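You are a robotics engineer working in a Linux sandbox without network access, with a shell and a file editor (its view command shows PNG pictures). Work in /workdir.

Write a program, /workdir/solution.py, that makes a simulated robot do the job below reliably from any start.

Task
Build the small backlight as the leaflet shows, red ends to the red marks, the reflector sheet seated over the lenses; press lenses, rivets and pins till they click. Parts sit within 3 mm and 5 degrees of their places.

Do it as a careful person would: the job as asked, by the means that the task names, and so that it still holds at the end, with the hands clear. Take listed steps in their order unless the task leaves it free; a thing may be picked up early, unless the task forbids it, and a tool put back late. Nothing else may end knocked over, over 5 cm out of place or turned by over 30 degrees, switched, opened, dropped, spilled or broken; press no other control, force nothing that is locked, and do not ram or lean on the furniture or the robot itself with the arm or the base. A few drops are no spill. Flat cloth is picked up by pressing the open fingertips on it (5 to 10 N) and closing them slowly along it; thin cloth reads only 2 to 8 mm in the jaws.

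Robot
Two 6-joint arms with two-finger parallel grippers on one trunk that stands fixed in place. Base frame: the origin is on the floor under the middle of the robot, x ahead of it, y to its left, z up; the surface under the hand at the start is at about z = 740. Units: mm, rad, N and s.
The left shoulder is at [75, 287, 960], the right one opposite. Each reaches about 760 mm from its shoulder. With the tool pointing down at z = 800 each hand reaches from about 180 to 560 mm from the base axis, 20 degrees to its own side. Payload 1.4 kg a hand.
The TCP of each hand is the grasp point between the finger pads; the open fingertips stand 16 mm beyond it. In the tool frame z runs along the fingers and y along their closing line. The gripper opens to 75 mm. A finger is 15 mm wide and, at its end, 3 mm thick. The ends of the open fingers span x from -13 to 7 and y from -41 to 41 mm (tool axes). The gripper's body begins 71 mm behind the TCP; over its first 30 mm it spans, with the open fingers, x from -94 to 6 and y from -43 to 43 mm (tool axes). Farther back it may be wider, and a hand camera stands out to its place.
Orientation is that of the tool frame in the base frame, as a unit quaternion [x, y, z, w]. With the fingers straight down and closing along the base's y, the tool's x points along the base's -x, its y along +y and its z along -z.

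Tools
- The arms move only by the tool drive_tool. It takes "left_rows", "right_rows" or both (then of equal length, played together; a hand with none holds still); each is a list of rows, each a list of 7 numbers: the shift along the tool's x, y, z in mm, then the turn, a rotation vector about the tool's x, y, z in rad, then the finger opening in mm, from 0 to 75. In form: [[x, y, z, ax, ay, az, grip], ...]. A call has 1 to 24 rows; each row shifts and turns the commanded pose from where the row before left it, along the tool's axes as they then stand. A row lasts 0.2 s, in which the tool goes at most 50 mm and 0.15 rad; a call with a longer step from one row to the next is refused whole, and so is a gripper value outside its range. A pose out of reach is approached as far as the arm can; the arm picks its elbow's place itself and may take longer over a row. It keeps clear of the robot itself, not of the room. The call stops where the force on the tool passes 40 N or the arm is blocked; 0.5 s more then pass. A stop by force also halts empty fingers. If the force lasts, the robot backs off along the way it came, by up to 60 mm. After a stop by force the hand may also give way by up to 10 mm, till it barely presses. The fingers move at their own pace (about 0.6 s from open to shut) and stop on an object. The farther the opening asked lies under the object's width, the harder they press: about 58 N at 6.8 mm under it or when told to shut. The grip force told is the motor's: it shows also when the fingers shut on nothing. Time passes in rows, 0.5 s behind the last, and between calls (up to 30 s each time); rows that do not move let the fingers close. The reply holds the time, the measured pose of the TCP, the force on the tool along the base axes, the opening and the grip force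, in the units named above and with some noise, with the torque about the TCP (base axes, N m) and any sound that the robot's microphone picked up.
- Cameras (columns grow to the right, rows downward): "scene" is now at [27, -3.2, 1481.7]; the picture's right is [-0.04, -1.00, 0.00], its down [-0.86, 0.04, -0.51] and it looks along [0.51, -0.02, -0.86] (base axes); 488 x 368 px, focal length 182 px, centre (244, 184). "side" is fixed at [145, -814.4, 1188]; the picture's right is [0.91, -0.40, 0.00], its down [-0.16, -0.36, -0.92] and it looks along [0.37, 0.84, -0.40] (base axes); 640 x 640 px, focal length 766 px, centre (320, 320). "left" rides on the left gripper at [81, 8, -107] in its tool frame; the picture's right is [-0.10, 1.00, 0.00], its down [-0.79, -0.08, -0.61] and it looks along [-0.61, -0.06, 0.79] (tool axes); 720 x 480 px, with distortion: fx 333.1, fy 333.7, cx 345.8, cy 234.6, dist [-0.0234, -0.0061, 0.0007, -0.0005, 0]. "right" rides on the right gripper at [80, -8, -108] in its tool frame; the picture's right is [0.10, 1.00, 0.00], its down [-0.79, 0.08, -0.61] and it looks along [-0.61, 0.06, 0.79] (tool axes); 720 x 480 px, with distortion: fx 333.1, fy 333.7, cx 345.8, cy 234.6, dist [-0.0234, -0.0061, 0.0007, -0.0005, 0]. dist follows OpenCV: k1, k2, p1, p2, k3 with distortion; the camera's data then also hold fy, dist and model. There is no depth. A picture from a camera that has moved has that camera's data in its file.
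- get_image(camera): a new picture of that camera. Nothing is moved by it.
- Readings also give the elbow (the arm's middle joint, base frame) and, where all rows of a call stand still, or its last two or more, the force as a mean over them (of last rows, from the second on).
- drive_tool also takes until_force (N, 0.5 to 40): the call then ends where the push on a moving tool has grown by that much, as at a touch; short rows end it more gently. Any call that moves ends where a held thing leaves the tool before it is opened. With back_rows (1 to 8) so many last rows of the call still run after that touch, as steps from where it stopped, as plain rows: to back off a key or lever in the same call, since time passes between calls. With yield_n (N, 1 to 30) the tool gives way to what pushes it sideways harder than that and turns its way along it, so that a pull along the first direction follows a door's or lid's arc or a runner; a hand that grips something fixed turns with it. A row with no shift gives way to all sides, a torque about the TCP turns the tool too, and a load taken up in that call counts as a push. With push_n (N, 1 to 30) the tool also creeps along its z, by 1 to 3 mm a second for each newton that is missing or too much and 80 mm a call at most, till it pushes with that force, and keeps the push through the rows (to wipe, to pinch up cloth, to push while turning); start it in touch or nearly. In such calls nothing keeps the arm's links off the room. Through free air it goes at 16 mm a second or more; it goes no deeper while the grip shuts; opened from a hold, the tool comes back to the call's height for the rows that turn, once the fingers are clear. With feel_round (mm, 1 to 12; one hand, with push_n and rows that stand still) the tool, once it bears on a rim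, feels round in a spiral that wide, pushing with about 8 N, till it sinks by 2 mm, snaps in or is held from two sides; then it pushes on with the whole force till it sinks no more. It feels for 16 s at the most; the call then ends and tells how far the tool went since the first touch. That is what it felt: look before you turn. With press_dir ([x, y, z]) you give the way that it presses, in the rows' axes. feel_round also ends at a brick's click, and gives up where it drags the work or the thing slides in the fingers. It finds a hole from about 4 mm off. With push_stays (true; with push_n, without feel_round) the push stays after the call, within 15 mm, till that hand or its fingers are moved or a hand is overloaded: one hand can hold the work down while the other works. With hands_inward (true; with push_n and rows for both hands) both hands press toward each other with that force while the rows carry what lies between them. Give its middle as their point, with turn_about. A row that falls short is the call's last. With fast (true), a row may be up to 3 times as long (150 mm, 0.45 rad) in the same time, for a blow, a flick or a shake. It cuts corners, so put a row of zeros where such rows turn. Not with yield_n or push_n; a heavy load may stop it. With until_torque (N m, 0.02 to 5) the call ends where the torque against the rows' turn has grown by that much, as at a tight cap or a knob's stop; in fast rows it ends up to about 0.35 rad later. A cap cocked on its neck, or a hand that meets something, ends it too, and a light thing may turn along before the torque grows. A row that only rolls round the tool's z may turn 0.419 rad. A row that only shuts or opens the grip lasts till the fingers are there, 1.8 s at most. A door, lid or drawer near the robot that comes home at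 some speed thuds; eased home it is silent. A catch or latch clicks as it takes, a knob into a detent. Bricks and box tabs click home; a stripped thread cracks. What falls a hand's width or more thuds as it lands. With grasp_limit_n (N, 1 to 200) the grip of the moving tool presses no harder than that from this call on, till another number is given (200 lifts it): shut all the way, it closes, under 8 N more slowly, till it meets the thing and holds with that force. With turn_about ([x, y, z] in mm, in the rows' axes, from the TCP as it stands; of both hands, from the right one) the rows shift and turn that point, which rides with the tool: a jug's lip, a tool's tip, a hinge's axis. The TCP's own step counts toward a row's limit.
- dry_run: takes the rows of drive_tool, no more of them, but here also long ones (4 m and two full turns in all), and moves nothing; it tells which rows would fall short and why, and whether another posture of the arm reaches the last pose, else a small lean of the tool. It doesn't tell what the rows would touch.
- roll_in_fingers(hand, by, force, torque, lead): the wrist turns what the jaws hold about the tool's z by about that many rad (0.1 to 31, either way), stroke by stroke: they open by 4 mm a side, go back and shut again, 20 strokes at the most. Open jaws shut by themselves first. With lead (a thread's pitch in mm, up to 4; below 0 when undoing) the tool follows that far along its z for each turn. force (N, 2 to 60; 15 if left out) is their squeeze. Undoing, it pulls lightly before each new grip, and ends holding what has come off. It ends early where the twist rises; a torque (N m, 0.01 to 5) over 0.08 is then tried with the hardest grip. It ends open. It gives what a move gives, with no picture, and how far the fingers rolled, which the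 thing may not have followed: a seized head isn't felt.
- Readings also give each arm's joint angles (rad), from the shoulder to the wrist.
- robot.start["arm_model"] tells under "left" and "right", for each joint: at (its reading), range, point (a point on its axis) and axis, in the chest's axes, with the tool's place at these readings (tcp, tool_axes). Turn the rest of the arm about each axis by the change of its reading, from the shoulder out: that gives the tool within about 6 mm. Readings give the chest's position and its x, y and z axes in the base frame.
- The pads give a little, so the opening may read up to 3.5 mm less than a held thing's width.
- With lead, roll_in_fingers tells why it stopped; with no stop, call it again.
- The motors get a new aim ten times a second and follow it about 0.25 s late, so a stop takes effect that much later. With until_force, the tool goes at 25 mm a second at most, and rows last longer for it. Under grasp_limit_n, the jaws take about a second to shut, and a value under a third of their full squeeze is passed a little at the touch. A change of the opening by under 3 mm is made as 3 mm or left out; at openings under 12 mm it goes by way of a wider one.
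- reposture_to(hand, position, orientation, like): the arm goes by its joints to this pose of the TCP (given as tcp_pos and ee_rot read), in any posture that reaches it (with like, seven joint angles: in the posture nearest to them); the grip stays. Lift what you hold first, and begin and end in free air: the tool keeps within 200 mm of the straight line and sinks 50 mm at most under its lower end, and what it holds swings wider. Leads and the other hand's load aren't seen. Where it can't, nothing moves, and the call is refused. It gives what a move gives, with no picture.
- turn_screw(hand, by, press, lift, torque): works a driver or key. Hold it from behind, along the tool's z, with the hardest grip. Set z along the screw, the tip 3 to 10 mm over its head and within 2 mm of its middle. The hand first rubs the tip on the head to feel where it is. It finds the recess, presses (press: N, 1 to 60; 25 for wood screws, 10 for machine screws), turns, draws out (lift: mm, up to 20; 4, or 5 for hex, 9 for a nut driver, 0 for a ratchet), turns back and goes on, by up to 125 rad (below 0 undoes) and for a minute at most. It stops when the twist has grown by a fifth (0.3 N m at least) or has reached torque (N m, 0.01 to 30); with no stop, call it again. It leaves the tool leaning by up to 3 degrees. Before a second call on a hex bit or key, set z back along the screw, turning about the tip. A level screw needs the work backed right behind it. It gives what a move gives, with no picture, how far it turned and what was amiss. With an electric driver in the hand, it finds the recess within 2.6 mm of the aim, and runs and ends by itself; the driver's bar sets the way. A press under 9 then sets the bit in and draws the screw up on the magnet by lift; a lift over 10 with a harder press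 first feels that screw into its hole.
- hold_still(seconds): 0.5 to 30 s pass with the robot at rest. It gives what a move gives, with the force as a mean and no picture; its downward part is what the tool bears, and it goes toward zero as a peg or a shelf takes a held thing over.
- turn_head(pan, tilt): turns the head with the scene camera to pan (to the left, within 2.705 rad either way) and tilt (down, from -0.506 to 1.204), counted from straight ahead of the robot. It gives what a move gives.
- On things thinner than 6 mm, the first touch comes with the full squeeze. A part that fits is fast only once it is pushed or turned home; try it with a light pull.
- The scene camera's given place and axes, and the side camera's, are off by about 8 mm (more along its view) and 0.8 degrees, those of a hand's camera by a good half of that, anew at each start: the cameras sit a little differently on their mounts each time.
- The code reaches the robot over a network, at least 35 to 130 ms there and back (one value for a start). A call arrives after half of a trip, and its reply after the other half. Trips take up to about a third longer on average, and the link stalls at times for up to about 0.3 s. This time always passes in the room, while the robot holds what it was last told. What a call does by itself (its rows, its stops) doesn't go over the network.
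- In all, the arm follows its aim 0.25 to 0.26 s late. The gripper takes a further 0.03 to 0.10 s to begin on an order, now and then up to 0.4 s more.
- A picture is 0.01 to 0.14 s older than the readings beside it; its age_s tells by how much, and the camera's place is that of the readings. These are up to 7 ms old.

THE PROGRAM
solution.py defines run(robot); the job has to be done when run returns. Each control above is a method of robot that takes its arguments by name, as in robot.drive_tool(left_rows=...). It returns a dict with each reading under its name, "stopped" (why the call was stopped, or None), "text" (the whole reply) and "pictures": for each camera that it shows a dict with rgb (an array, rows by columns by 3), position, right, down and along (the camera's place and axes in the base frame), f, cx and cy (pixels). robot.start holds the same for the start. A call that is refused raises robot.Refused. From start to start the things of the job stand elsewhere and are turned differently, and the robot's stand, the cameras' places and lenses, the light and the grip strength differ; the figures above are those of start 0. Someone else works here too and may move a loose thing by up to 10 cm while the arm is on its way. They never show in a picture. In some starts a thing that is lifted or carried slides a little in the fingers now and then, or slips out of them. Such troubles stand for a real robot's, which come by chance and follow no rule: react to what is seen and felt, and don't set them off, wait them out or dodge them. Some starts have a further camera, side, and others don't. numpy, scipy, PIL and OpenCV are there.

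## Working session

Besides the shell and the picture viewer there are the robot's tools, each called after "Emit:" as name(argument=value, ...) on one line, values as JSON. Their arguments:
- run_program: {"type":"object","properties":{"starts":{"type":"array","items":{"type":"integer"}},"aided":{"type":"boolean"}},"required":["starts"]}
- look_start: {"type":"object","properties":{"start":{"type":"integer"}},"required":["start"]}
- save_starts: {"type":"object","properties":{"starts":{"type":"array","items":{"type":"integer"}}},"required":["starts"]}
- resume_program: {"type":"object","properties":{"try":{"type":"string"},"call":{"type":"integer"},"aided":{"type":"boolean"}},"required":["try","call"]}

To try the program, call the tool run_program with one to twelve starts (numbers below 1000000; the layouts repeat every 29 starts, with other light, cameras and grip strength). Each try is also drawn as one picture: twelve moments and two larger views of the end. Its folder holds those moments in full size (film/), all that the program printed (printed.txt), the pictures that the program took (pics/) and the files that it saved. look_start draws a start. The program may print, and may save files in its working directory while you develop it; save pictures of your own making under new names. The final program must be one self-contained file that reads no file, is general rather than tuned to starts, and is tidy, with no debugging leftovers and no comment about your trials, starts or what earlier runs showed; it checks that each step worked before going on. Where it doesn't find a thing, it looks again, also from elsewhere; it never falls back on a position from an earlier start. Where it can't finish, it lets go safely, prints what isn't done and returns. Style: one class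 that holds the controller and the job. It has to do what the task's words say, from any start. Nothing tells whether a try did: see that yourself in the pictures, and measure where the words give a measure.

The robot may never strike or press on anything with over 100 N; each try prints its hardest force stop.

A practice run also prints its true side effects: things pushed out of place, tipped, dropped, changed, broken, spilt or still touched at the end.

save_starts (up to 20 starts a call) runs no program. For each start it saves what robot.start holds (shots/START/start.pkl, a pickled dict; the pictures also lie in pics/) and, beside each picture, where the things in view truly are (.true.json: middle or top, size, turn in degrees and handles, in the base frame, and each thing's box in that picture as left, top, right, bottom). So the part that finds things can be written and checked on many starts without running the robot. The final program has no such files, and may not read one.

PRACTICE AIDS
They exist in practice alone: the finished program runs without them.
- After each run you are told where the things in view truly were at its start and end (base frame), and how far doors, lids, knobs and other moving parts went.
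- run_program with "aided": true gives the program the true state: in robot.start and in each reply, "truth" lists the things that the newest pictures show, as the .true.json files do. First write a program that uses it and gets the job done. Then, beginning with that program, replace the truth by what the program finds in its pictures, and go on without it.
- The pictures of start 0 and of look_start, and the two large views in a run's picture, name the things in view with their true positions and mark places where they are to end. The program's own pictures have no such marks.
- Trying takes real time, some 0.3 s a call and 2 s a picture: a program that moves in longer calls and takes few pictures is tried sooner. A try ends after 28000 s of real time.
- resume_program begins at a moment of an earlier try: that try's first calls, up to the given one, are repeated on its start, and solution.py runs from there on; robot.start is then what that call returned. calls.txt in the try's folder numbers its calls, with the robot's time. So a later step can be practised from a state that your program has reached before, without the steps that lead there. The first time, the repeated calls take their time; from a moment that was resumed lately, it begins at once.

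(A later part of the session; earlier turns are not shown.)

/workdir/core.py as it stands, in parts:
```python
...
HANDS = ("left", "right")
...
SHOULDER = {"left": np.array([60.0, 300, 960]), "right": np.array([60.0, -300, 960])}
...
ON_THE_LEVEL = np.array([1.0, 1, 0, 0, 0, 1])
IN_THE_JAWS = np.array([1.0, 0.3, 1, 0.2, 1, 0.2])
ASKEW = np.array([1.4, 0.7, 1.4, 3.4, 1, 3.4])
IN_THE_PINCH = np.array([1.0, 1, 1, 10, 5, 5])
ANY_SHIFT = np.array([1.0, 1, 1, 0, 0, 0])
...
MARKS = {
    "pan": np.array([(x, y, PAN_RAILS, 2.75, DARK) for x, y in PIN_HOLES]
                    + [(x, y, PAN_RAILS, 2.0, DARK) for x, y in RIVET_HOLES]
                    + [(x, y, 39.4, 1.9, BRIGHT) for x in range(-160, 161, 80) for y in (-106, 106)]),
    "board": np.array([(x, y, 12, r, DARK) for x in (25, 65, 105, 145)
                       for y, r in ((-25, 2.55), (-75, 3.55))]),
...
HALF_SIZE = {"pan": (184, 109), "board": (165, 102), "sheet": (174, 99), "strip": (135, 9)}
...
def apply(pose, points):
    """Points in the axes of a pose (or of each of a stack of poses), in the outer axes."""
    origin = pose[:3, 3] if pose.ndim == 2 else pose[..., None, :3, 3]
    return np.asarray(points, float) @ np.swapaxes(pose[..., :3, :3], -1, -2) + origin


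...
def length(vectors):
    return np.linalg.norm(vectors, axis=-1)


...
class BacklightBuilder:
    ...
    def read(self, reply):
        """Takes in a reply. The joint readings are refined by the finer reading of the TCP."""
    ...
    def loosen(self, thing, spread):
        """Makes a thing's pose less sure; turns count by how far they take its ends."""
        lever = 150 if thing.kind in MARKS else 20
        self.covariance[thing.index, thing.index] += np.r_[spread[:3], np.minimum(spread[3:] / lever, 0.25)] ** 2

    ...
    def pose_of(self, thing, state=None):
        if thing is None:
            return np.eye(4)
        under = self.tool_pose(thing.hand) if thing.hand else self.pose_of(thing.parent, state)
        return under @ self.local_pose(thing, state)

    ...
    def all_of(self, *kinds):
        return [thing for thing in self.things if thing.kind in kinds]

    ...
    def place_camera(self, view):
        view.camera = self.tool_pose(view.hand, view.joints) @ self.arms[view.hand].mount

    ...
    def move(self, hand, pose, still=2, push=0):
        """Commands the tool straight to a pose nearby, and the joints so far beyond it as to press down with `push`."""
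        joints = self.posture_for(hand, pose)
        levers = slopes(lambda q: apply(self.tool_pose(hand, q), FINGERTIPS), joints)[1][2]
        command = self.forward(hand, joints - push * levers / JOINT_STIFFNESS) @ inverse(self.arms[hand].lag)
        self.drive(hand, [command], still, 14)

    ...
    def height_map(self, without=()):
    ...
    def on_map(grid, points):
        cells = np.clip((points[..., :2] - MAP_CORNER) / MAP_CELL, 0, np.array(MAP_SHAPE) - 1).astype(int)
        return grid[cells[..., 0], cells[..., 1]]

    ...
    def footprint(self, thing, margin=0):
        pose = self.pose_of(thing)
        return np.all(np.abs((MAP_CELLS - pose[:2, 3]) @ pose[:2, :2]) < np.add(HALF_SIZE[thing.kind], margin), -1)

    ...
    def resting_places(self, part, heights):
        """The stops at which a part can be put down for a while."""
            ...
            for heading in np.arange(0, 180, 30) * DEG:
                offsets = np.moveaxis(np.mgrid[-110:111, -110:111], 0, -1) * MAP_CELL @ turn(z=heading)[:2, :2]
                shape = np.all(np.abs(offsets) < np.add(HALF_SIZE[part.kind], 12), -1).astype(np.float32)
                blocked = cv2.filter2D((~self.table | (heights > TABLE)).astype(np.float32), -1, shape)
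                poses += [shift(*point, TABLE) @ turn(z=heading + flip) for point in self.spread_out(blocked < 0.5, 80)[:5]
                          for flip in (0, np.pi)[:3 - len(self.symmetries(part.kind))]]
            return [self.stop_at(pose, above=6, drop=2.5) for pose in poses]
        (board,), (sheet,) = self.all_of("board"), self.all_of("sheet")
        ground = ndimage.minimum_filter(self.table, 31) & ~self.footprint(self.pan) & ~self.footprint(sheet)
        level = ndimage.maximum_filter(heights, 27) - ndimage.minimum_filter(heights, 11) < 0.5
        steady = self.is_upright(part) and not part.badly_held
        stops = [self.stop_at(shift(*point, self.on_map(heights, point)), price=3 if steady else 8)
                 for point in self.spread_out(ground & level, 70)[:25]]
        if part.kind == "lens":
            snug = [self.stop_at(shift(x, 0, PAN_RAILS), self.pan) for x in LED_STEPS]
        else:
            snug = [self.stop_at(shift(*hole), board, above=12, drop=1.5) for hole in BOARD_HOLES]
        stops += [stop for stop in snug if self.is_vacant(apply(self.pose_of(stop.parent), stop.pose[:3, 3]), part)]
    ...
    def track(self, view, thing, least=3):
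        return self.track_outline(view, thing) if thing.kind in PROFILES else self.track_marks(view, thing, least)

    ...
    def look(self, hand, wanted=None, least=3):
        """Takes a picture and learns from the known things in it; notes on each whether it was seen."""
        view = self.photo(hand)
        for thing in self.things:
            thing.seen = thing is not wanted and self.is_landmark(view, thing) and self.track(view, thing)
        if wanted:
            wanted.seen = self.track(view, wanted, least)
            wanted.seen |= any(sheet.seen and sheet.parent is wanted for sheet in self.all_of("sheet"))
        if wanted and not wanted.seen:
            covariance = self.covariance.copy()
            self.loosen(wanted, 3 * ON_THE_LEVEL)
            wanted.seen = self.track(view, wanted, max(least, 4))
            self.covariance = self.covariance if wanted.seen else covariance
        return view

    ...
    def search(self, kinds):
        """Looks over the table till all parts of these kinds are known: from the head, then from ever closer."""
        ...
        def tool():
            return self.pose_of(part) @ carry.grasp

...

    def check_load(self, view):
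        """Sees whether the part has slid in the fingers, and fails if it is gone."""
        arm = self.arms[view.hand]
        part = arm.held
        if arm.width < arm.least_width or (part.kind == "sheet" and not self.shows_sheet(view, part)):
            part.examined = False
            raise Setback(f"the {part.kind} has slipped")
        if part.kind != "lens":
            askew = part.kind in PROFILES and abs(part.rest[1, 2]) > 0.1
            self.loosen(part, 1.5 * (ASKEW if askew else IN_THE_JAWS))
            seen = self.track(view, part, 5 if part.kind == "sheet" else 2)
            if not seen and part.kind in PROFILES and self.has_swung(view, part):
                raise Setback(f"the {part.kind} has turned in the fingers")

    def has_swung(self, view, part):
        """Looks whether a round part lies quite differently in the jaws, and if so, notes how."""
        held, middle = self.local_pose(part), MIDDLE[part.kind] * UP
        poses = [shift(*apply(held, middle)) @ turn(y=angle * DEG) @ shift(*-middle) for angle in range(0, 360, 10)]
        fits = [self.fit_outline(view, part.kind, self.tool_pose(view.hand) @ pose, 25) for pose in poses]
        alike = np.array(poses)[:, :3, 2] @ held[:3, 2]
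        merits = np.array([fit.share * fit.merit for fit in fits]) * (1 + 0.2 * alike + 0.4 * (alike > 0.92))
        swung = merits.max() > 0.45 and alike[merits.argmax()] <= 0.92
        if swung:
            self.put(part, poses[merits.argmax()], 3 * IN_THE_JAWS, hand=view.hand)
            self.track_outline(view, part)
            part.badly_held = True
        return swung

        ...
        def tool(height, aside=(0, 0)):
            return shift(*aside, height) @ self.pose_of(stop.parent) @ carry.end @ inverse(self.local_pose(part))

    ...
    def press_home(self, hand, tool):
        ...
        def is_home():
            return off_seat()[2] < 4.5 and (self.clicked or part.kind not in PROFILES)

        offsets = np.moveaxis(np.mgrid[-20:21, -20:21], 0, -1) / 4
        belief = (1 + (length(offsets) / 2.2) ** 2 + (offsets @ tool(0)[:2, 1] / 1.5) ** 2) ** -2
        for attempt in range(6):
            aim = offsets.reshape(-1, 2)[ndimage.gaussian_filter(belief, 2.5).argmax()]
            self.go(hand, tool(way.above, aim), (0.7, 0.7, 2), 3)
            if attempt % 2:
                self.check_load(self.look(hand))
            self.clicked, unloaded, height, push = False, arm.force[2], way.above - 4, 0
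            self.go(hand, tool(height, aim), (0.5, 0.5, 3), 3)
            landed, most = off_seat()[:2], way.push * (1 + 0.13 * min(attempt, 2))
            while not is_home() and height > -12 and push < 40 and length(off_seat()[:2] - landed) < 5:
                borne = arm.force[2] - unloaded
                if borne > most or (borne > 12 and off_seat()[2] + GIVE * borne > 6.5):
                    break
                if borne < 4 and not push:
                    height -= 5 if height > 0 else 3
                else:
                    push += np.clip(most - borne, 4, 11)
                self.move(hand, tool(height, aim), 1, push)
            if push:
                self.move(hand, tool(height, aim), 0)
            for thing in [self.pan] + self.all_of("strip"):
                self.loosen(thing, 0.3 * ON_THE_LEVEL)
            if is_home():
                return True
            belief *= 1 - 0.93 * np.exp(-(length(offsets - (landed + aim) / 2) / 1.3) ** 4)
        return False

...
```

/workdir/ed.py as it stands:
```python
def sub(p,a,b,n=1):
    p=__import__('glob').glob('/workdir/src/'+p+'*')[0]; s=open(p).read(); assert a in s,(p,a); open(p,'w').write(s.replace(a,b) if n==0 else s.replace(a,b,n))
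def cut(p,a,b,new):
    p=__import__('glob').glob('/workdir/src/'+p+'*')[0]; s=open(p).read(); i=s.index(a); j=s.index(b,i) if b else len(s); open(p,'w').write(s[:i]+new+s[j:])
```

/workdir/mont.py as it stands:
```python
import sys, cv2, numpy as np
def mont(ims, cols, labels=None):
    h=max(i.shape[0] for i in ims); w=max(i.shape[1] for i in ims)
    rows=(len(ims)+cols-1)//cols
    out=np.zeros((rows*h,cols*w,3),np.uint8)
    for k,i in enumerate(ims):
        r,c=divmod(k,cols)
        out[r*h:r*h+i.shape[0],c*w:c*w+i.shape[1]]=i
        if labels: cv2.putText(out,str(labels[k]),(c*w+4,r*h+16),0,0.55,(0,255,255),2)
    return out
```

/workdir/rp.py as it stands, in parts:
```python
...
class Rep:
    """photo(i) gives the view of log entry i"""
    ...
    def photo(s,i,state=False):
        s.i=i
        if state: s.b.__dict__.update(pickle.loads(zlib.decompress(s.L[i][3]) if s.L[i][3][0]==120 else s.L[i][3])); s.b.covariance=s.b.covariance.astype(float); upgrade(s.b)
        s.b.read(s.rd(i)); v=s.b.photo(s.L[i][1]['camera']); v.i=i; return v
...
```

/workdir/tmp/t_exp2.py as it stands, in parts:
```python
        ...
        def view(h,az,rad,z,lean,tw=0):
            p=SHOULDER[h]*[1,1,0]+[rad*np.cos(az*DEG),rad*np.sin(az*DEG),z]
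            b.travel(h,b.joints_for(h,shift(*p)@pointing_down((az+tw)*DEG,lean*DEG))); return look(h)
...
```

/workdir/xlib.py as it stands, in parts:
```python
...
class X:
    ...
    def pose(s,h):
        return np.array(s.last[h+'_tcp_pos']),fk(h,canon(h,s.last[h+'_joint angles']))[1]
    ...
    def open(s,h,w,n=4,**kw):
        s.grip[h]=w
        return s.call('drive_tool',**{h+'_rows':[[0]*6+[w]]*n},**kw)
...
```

```bash
cd /workdir && cat > tmp/a48.py <<'E'
import glob,re,numpy as np
num=lambda s:np.array([float(x) for x in s.split()])
rows=[]
for f in sorted(glob.glob('runs/0[2-9]*/dev.txt')):
    if int(f[5:8]) not in (27,32,36,44,45): continue
    L=open(f,errors='ignore').read().split('\n'); cur=None
    for k,l in enumerate(L):
        m=re.search(r'pick (\w+) (\w+)#(\d+)\[(.*?)\].*t(\d+) cost.*lean(-?\d+)',l)
        if m: cur=dict(run=f[5:17],kind=m[2],lean=int(m[6]),t=int(m[5]),p0=num(m[4]),n=0,call=l.split()[0]); rows.append(cur)
        if not cur: continue
        m=re.search(r' mv \[(.*?)\] miss \[(.*?)\] F \[(.*?)\]',l)
        if m and 'post' not in cur: cur['pre']=num(m[1])+num(m[2]); cur['miss']=num(m[2]); cur['F']=num(m[3]); cur['n']+=1
        m=re.search(r'grip \(0, \d+\) +([\d.]+) \[(.*?)\]',l)
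        if m: cur['post']=num(m[2])
        m=re.search(r'deliver \w+ \w+#\d+\[(.*?)\]',l)
        if m and 'p1' not in cur: cur['p1']=num(m[1])
        m=re.search(r'load w +([\d.]+) \[(.*?)\]',l)
        if m and 'load' not in cur: cur['load']=num(m[2])
R=[r for r in rows if 'load' in r and 'post' in r and r['kind'] in('rivet','pin','strip')]
X=np.array([[(r['post']-r['pre'])[2],r['load'][[0,2]]@[.83,.55]] for r in R])
print(len(X),X.std(0),np.corrcoef(X.T)[0,1])
for r,x in zip(R,X):
    if abs(x[0])>1.3 or abs(x[1])>2: print(r['run'],r['call'],r['kind'],r['lean'],(r['post']-r['pre']).round(1),x[1].round(1),r['miss'],r['n'])
for kind in ('lens','strip','rivet','pin','sheet'):
    R=[r for r in rows if r['kind']==kind and 'p1' in r and 'miss' in r]
    print(kind,len(R),'miss',np.sort([np.linalg.norm(r['miss']) for r in R])[-6:].round(1),'F',np.sort([r['F'][2] for r in R])[-6:].round(1),'moved',np.sort([np.linalg.norm((r['p1']-r['p0'])[:2]) for r in R if r['lean']<53])[-8:].round(1))
E
python3 tmp/a48.py
```

```text
314 [0.67847947 0.73145609] -0.26250305113655903
027_start125 [489 rivet 32 [-0.6 -0.6 -0.2] -2.5 [ 0.7 -0.1  0.6] 4
027_start125 [635 pin 48 [1.7 0.7 2.2] -0.7 [-0.6 -0.5 -0.8] 5
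027_start131 [105 strip 35 [ 0.8 -1.2  1.6] -0.5 [-0.2  0.8 -1.7] 5
027_start156 [62 strip 20 [-0.3  0.7 -1.5] -0.6 [-0.1  0.2  0.3] 4
027_start156 [437 rivet 55 [-0.3 -0.2  0. ] -3.3 [-0.5  0.7 -0.3] 4
027_start156 [600 pin 24 [ 0.8 -0.9  0.8] -2.1 [ 0.  -0.1  0.2] 3
036_start234 [449 rivet 48 [-0.8 -0.5 -2.4] -1.3 [0.7 0.4 0.2] 2
036_start234 [728 pin 48 [-2.   0.  -2.2] -0.4 [ 0.3 -0.1 -0. ] 3
036_start236 [76 strip 35 [ 0.6 -0.5  1. ] -2.1 [-1.1  0.8 -1.2] 4
036_start242 [67 strip 10 [-0.5  0.8 -1.4] -0.1 [ 0.2 -0.5  0.6] 3
036_start242 [89 strip 20 [-0.2  0.6  0.2] -2.5 [ 1.3 -1.   1.3] 5
036_start242 [501 rivet 38 [ 0.3 -0.6  0.4] -4.3 [ 0.1 -0.1 -0. ] 3
036_start242 [665 pin 44 [-0.3  0.9 -1.8] -0.5 [-0.1 -0.5  0.8] 3
036_start242 [727 pin 38 [ 0.8 -0.6 -0.2] -2.6 [ 0.2 -0.7  1.1] 11
036_start249 [577 pin 44 [ 1.6 -1.2  1.5] -0.9 [-0.3  0.4 -0.6] 2
036_start253 [451 rivet 40 [ 0.7 -0.7  1.9] -2.9 [ 0.1  0.  -0.1] 6
044_start33/ [64 pin 61 [-0.4 -0.4 -1.4] 0.0 [ 0.6 -0.3  0.3] 7
044_start57/ [56 pin 65 [-0.5 -0.  -2.2] 2.0 [0.2 0.5 0.6] 11
045_start261 [118 strip 45 [ 1.6 -1.1  2.6] -0.9 [-0.5  0.8 -2.3] 3
045_start262 [419 rivet 32 [-0.7 -0.2 -1.5] -0.6 [ 0.5  0.1 -0.1] 3
045_start262 [497 rivet 16 [ 1.9 -0.3  1.9] -1.6 [-0.6  0.1 -0.9] 5
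045_start262 [571 pin 44 [0.6 0.4 0.7] -2.2 [-0.7 -0.3 -0.5] 4
045_start264 [460 rivet 44 [ 1.  -0.7  2.4] 0.9 [ 0.   0.3 -0.7] 5
045_start267 [96 strip 40 [-0.5 -0.4  1.5] -0.7 [ 0.4 -0.   1.1] 4
045_start269 [521 pin 24 [-0.4 -0.2 -0.2] -2.8 [ 0.8  0.  -0.5] 3
045_start273 [52 strip 15 [ 0.4  0.3 -1.3] -0.2 [ 0.4 -0.3  1.1] 3
045_start274 [551 pin 64 [-0.1 -0.5 -1.6] 3.4 [-0.2 -0.4  0.1] 6
045_start274 [596 pin 64 [0.7 0.7 2. ] 0.0 [-0.1 -0.5 -0.8] 10
045_start276 [76 strip 35 [ 0.3  1.2 -1.4] -2.4 [ 0.4 -0.7  2.2] 4
045_start276 [497 rivet 52 [1.2 0.7 2. ] -0.7 [-0.5 -0.2 -0.9] 6
045_start279 [564 rivet 48 [ 2.  -0.2  3.8] -3.8 [-0.5 -0.3 -0.5] 5
045_start281 [67 strip 40 [ 0.6 -1.   1.4] -0.8 [-0.1  0.2  1.3] 5
lens 432 miss [1.1 1.1 1.1 1.2 1.2 1.3] F [1.7 1.8 1.8 1.8 1.9 2.9] moved [5.4 5.5 5.5 5.5 5.5 5.6 6.  8.3]
strip 57 miss [2.1 2.2 2.3 2.4 2.5 2.9] F [1.3 1.6 1.7 4.6 5.  5.2] moved [2.1 2.2 2.3 2.3 2.3 2.6 2.7 3.4]
rivet 137 miss [1.2 1.2 1.2 1.3 1.4 3.5] F [3.  4.6 6.7 6.8 7.8 9.3] moved [2.7 2.7 3.2 4.1 4.2 4.3 6.8 7.2]
pin 120 miss [1.2 1.3 1.3 1.5 2.5 3.1] F [ 3.9  5.6  6.2  7.9  8.7 11.1] moved [ 2.7  4.2  4.7  5.6  5.7  6.3 15.3 15.3]
sheet 30 miss [0.9 0.9 1.  1.2 1.4 4.6] F [ 2.   2.1  2.1  2.2  2.5 16.7] moved [1.6 1.7 2.1 2.1 2.1 2.6 2.7 3.6]
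```

```bash
cd /workdir && cat > tmp/e1.py <<'E'
from ed import *
sub('00','''IN_THE_JAWS = np.array([1.0, 0.3, 1, 0.2, 1, 0.2])
ASKEW = np.array([1.4, 0.7, 1.4, 3.4, 1, 3.4])
''','''IN_THE_JAWS = np.array([1.0, 0.3, 1, 0.2, 0.2, 0.2])
ASKEW = np.array([1.4, 0.7, 1.4, 3.4, 0.6, 3.4])
SWUNG = np.array([0, 0, 0, 0, 1.2, 0])
''')
sub('60','def check_load(self, view):','def check_load(self, view, knocked=False):')
sub('60','''self.loosen(part, 1.5 * (ASKEW if askew else IN_THE_JAWS))''','''self.loosen(part, 1.5 * (ASKEW if askew else IN_THE_JAWS) + SWUNG * (knocked or part.kind in MARKS))''')
sub('60','3 * IN_THE_JAWS, hand=view.hand','3 * IN_THE_JAWS + 2 * SWUNG, hand=view.hand')
sub('60','''            if attempt % 2:
                self.check_load(self.look(hand))''','''            if attempt % 2:
                self.check_load(self.look(hand), knocked=True)''')
sub('60','''            if push:
                self.move(hand, tool(height, aim), 0)''','''            if push:
                self.move(hand, tool(min(height, -1), aim), 0)''')
sub('55','''            covariance = self.covariance.copy()
            self.loosen(wanted, 3 * ON_THE_LEVEL)
            wanted.seen = self.track(view, wanted, max(least, 4))
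            self.covariance = self.covariance if wanted.seen else covariance
''','''            state, covariance = self.state, self.covariance.copy()
            self.loosen(wanted, 3 * ON_THE_LEVEL)
            wanted.seen = self.track(view, wanted, max(least, 4))
            wanted.seen &= wanted.kind in MARKS or length((self.state - state)[wanted.index[:2]]) < 8
            if not wanted.seen:
                self.state, self.covariance = state, covariance
                self.place_camera(view)
''')
sub('45','''        ground = ndimage.minimum_filter(self.table, 31) & ~self.footprint(self.pan) & ~self.footprint(sheet)
''','''        ground = ndimage.minimum_filter(self.table, 31) & ~self.footprint(self.pan, 45) & ~self.footprint(sheet)
''')
E
PYTHONPATH=. python3 tmp/e1.py; cd tmp; cat > a49.py <<'E'
from rp import *
import os,re
done=set()
for d in sorted(glob.glob('../runs/0[2-9]*'),reverse=True):
    run=d.split('/')[-1]; L=int(run.split('start')[1])%29
    if L in done or int(run[:3]) not in (25,27,32,36,45): continue
    m=re.search(r'\[(\d+) +\d+s\] +fit_one rivet',open(d+'/dev.txt',errors='ignore').read())
    if not m: continue
    try:
        R=Rep(run); b=R.b; i=min(k for k in R.pics if k>=int(m[1])); R.photo(i,True)
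    except Exception as e: print(run,e); continue
    done.add(L)
    p=b.all_of('rivet')[0]; H=b.height_map(without=[p]); S=b.resting_places(p,H); pan=b.pose_of(b.pan); edge=ndimage.distance_transform_edt(b.table)*2
    o=[]
    for s in S:
        q=(b.pose_of(s.parent)@s.pose)[:3,3]; r=max(length((q-SHOULDER[h])[:2]) for h in HANDS)
        if r<600 and s.pose[2,2]>.9: o.append(f"({q[0]:.0f},{q[1]:.0f},{q[2]-740:.0f} p{(np.abs(apply(inverse(pan),q)[:2])-HALF_SIZE['pan']).max():.0f} e{b.on_map(edge,q):.0f})")
    print(L,len(o),*o[:5])
E
PYTHONPATH=$PYTHONPATH:.:.. timeout 560 python3 a49.py
```

```text
24 12 (355,-13,12 p59 e162) (285,-15,12 p58 e92) (357,-83,12 p129 e164) (287,-85,12 p128 e94) (425,-15,12 p65 e232)
20 8 (301,-3,0 p45 e58) (297,67,0 p46 e56) (303,-77,0 p46 e58) (295,137,0 p45 e54) (329,-163,12 p76 e84)
19 15 (359,-1,12 p90 e168) (289,1,12 p77 e98) (411,47,12 p51 e220) (421,-35,12 p133 e230) (259,87,0 p46 e68)
18 10 (329,27,0 p46 e82) (301,-45,0 p76 e54) (281,79,0 p93 e34) (329,-113,12 p69 e82) (327,133,0 p45 e78)
15 11 (329,-1,0 p47 e86) (331,69,0 p45 e88) (279,-51,0 p97 e36) (329,-101,12 p47 e84) (275,113,0 p101 e32)
13 7 (329,-29,0 p47 e36) (387,-69,0 p87 e94) (349,-129,12 p147 e56) (457,-67,0 p85 e164) (455,-137,12 p155 e162)
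12 12 (329,-13,12 p48 e84) (331,57,0 p48 e86) (405,-17,12 p47 e160) (305,-79,12 p112 e60) (277,103,0 p103 e32)
8 9 (329,-13,12 p65 e82) (295,49,0 p48 e50) (405,-13,12 p69 e158) (305,-79,12 p130 e58) (407,-83,12 p139 e160)
6 14 (317,-1,0 p46 e74) (369,-49,0 p47 e126) (321,69,0 p46 e78) (299,-69,0 p71 e56) (337,-129,12 p128 e94)
3 8 (329,23,0 p82 e32) (329,-51,0 p80 e32) (367,83,0 p45 e70) (367,-111,12 p59 e72) (329,143,0 p85 e32)
1 14 (329,-1,12 p45 e96) (399,-3,12 p49 e166) (305,65,0 p58 e72) (305,-67,12 p111 e74) (423,-69,12 p115 e191)
0 11 (329,-1,0 p56 e84) (331,69,0 p50 e85) (331,-71,0 p58 e86) (279,117,0 p99 e32) (403,-113,12 p47 e158)
25 9 (295,9,0 p45 e54) (327,-73,0 p45 e86) (301,79,0 p46 e59) (405,-115,12 p79 e165) (303,-139,12 p113 e64)
23 14 (355,-1,12 p96 e170) (285,1,12 p82 e100) (413,-41,12 p145 e228) (415,37,12 p69 e230) (263,75,0 p46 e78)
21 7 (349,-1,12 p97 e50) (331,75,0 p91 e32) (455,-1,12 p97 e156) (329,145,0 p93 e32) (511,-45,12 p141 e212)
17 10 (333,-13,0 p45 e82) (403,-1,0 p47 e152) (309,-97,12 p123 e56) (381,-97,12 p137 e128) (443,-59,0 p112 e191)
10 12 (329,-1,12 p90 e86) (405,-1,12 p89 e162) (337,75,0 p59 e94) (277,113,0 p119 e34) (461,-45,12 p132 e218)
4 9 (329,29,0 p61 e34) (359,-69,12 p70 e66) (331,99,0 p59 e36) (361,-139,12 p140 e69) (463,-69,12 p70 e170)
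2 10 (313,7,0 p45 e66) (295,-61,0 p48 e48) (329,77,0 p45 e82) (341,-115,0 p46 e94) (279,127,0 p105 e32)
28 11 (329,-11,12 p55 e84) (289,47,0 p82 e44) (405,-11,12 p56 e160) (305,-77,12 p121 e60) (407,-81,12 p126 e162)
11 11 (329,-1,12 p106 e88) (369,57,0 p53 e128) (281,51,0 p49 e40) (331,-71,12 p176 e90) (411,-1,12 p115 e170)
9 12 (287,-9,0 p45 e100) (357,-65,12 p45 e170) (277,61,0 p46 e90) (285,-79,12 p56 e98) (221,15,0 p107 e34)
7 8 (351,-1,12 p103 e56) (329,77,0 p88 e34) (455,-1,12 p105 e160) (369,135,0 p47 e74) (511,-45,12 p149 e216)
22 8 (329,-19,0 p100 e32) (329,55,0 p93 e32) (349,-113,12 p89 e50) (369,113,0 p48 e74) (455,-113,12 p78 e156)
```

```bash
cd /workdir; ls; wc -l src/*; cat devlib.py | head -120; cat tmp/t_full.py
```

```text
__pycache__
an.py
att.py
ba.py
build.py
core.py
devlib.py
dv.sh
ed.py
exc.sh
fake.py
held.py
jumps.py
kin.py
miss.py
mont.py
perr.py
pics
ps.py
rp.py
runs
sh.py
shots
shs.sh
sm.sh
solution.py
src
src_013
src_015
src_020
src_022
src_025
src_027
src_034
src_036
src_045
start0
tmp
tr.py
xlib.py
   288 src/00_head.py
    73 src/10_kin.py
   157 src/20_filter.py
   190 src/30_vision.py
    91 src/35_parts.py
   161 src/40_motion.py
   244 src/45_plan.py
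   161 src/50_find.py
   189 src/55_look.py
   289 src/60_job.py
    23 src/70_run.py
  1866 total
import zlib, pickle, time, traceback, copy
np.set_printoptions(precision=2,suppress=True,linewidth=200)
class Spy:
    limit=2700
    def __init__(s,robot):
        s.r=robot; s.start=robot.start; s.Refused=robot.Refused; s.log=[('start',None,robot.start,None)]; s.b=None; s.f=open('dev.txt','w'); s.t0=time.time(); s.t=0; s.depth=0; s.truth=robot.start.get('truth')
        s.stream=open('log.pkl','wb'); pickle.dump(s.log[0],s.stream)
    def say(s,*a): print(f'[{len(s.log)-1} {s.t:.0f}s]'+' '*s.depth,*a,file=s.f,flush=True)
    def __getattr__(s,name):
        def call(**k):
            if time.time()-s.t0>s.limit: raise KeyboardInterrupt
            o=getattr(s.r,name)(**k)
            st=None
            if name=='get_image' and s.b is not None: st=zlib.compress(pickle.dumps({a:v for a,v in s.b.__dict__.items() if a not in('robot','views','reading') and not callable(v)}),1)
            oo=dict(o); oo['pictures']={c:{**p,'rgb':cv2.imencode('.png',p['rgb'],[cv2.IMWRITE_PNG_COMPRESSION,1])[1]} for c,p in o.get('pictures',{}).items()}
            s.t=o.get('time_s',s.t)
            if name=='get_image': s.truth=o.get('truth')
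            if o.get('heard'): s.say('HEARD',o['heard'])
            if o.get('stopped'): s.say('STOPPED',o['stopped'])
            s.log.append(None); pickle.dump((name,k,oo,st),s.stream); s.stream.flush(); return o
        return call
    def save(s):
        s.say('real',round(time.time()-s.t0),'cpu',round(time.process_time()))
def load_log(run):
    f=open(f'/workdir/runs/{run}/log.pkl','rb'); L=[]
    try:
        while 1: L.append(pickle.load(f))
    except Exception: pass
    return L[0] if isinstance(L[0],list) else L
def upgrade(b):
    for a in b.arms.values():
        if len(a.index)==28: a.index=np.r_[a.index,b.add_states([1e-9])]
def restore(r,run,i):
    L=load_log(run)
    while L[i][3] is None: i-=1
    b=r.b=BacklightBuilder.__new__(BacklightBuilder); b.__dict__.update(pickle.loads(zlib.decompress(L[i][3]))); b.robot=r; upgrade(b); b.read(r.hold_still(seconds=.5))
    for h in HANDS: b.arms[h].command=b.forward(h,b.arms[h].joints); b.arms[h].lag=np.eye(4)
    return b
def brief(b,a):
    if isinstance(a,Record):
        if hasattr(a,'rest'): P=b.pose_of(a); return f'{a.kind}#{a.index[0]//6}{P[:3,3].round(1)}y{np.degrees(np.arctan2(P[1,0],P[0,0])):.0f}t{np.degrees(np.arccos(min(1,P[2,2]))):.0f}'
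        if hasattr(a,'grasp'): return f'{a.hand} {brief(b,a.part)} cost{a.cost:.1f} lean{np.degrees(np.arccos(-a.grasp[2,2])):.0f} -> {a.stop.seat or a.end[:3,3].round()}'
        return 'rec'
    if isinstance(a,np.ndarray): return str(a[:3,3].round(1) if a.shape==(4,4) else a.round(1))
    return '' if callable(a) else str(a)
def trace(r,names):
    for n in names:
        def mk(n,f):
            def g(b,*a,**k):
                r.b=b; r.say(n,*[brief(b,x) for x in a]); r.depth+=1
                try: return f(b,*a,**k)
                except Exception as e:
                    if not hasattr(e,'told'): e.told=1; r.say('EXC',repr(e))
                    raise
                finally: r.depth-=1
            return g
        if hasattr(BacklightBuilder,n): setattr(BacklightBuilder,n,mk(n,getattr(BacklightBuilder,n)))
    B=BacklightBuilder
    def wrapm(n,after,before=lambda *a,**k:None):
        f=getattr(B,n)
        def g(b,*a,**k):
            c=before(b,*a,**k); o=f(b,*a,**k); after(b,o,c,*a,**k); return o
        setattr(B,n,g)
    wrapm('add_thing',lambda b,o,c,*a,**k:r.say('+',brief(b,o)))
    seen=[]
    wrapm('absorb',lambda b,o,c,v,t,p,*a,**k:seen.append(f'{t.kind}#{t.index[0]//6}:{len(p)}/{np.median(o):.2f}/d{length((inverse(b.tool_pose(v.hand))@b.pose_of(t)-c)[:3,3]):.1f}'),lambda b,v,t,*a,**k:inverse(b.tool_pose(v.hand))@b.pose_of(t))
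    def looked(b,o,c,hand,wanted=None,*a,**k): r.say('look',hand,wanted and (wanted.kind,bool(wanted.seen)) or '',*seen); seen.clear()
    wrapm('look',looked)
    def loaded(b,o,c,v): h=b.arms[v.hand]; r.say('load w',h.width,b.state[h.held.index]*[1,1,1,57,57,57],*seen); seen.clear()
    wrapm('check_load',loaded)
    def moved(b,o,c,hand,pose,*a,**k): r.say('  mv',apply(pose,FINGERTIPS).round(1),'miss',(apply(b.tool_pose(hand),FINGERTIPS)-apply(pose,FINGERTIPS)).round(1),'F',b.arms[hand].force,'w',b.arms[hand].width)
    wrapm('move',moved)
    wrapm('set_grip',lambda b,o,c,hand,*a,**k:r.say('  grip',a,b.arms[hand].width,apply(b.tool_pose(hand),FINGERTIPS).round(1)))
NAMES='survey calibrate_camera inspect find_large learn_arm search examine pick deliver press_home let_go check_seat withdraw take_stock fit_one forget give_up count_seated'.split()
_run=run
def run(robot):
    global MOST_FAILURES
    MOST_FAILURES=4
    r=Spy(robot); trace(r,NAMES)
    f=BacklightBuilder.fit_one
    def fit_one(b,kind):
        try: f(b,kind)
        except Setback as e:
            if 'to be found' in str(e): raise KeyboardInterrupt
            raise
    BacklightBuilder.fit_one=fit_one
    try: _run(r)
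    except KeyboardInterrupt: print('dev stop')
    except Exception: r.say(traceback.format_exc()); print(traceback.format_exc())
    r.save()
```

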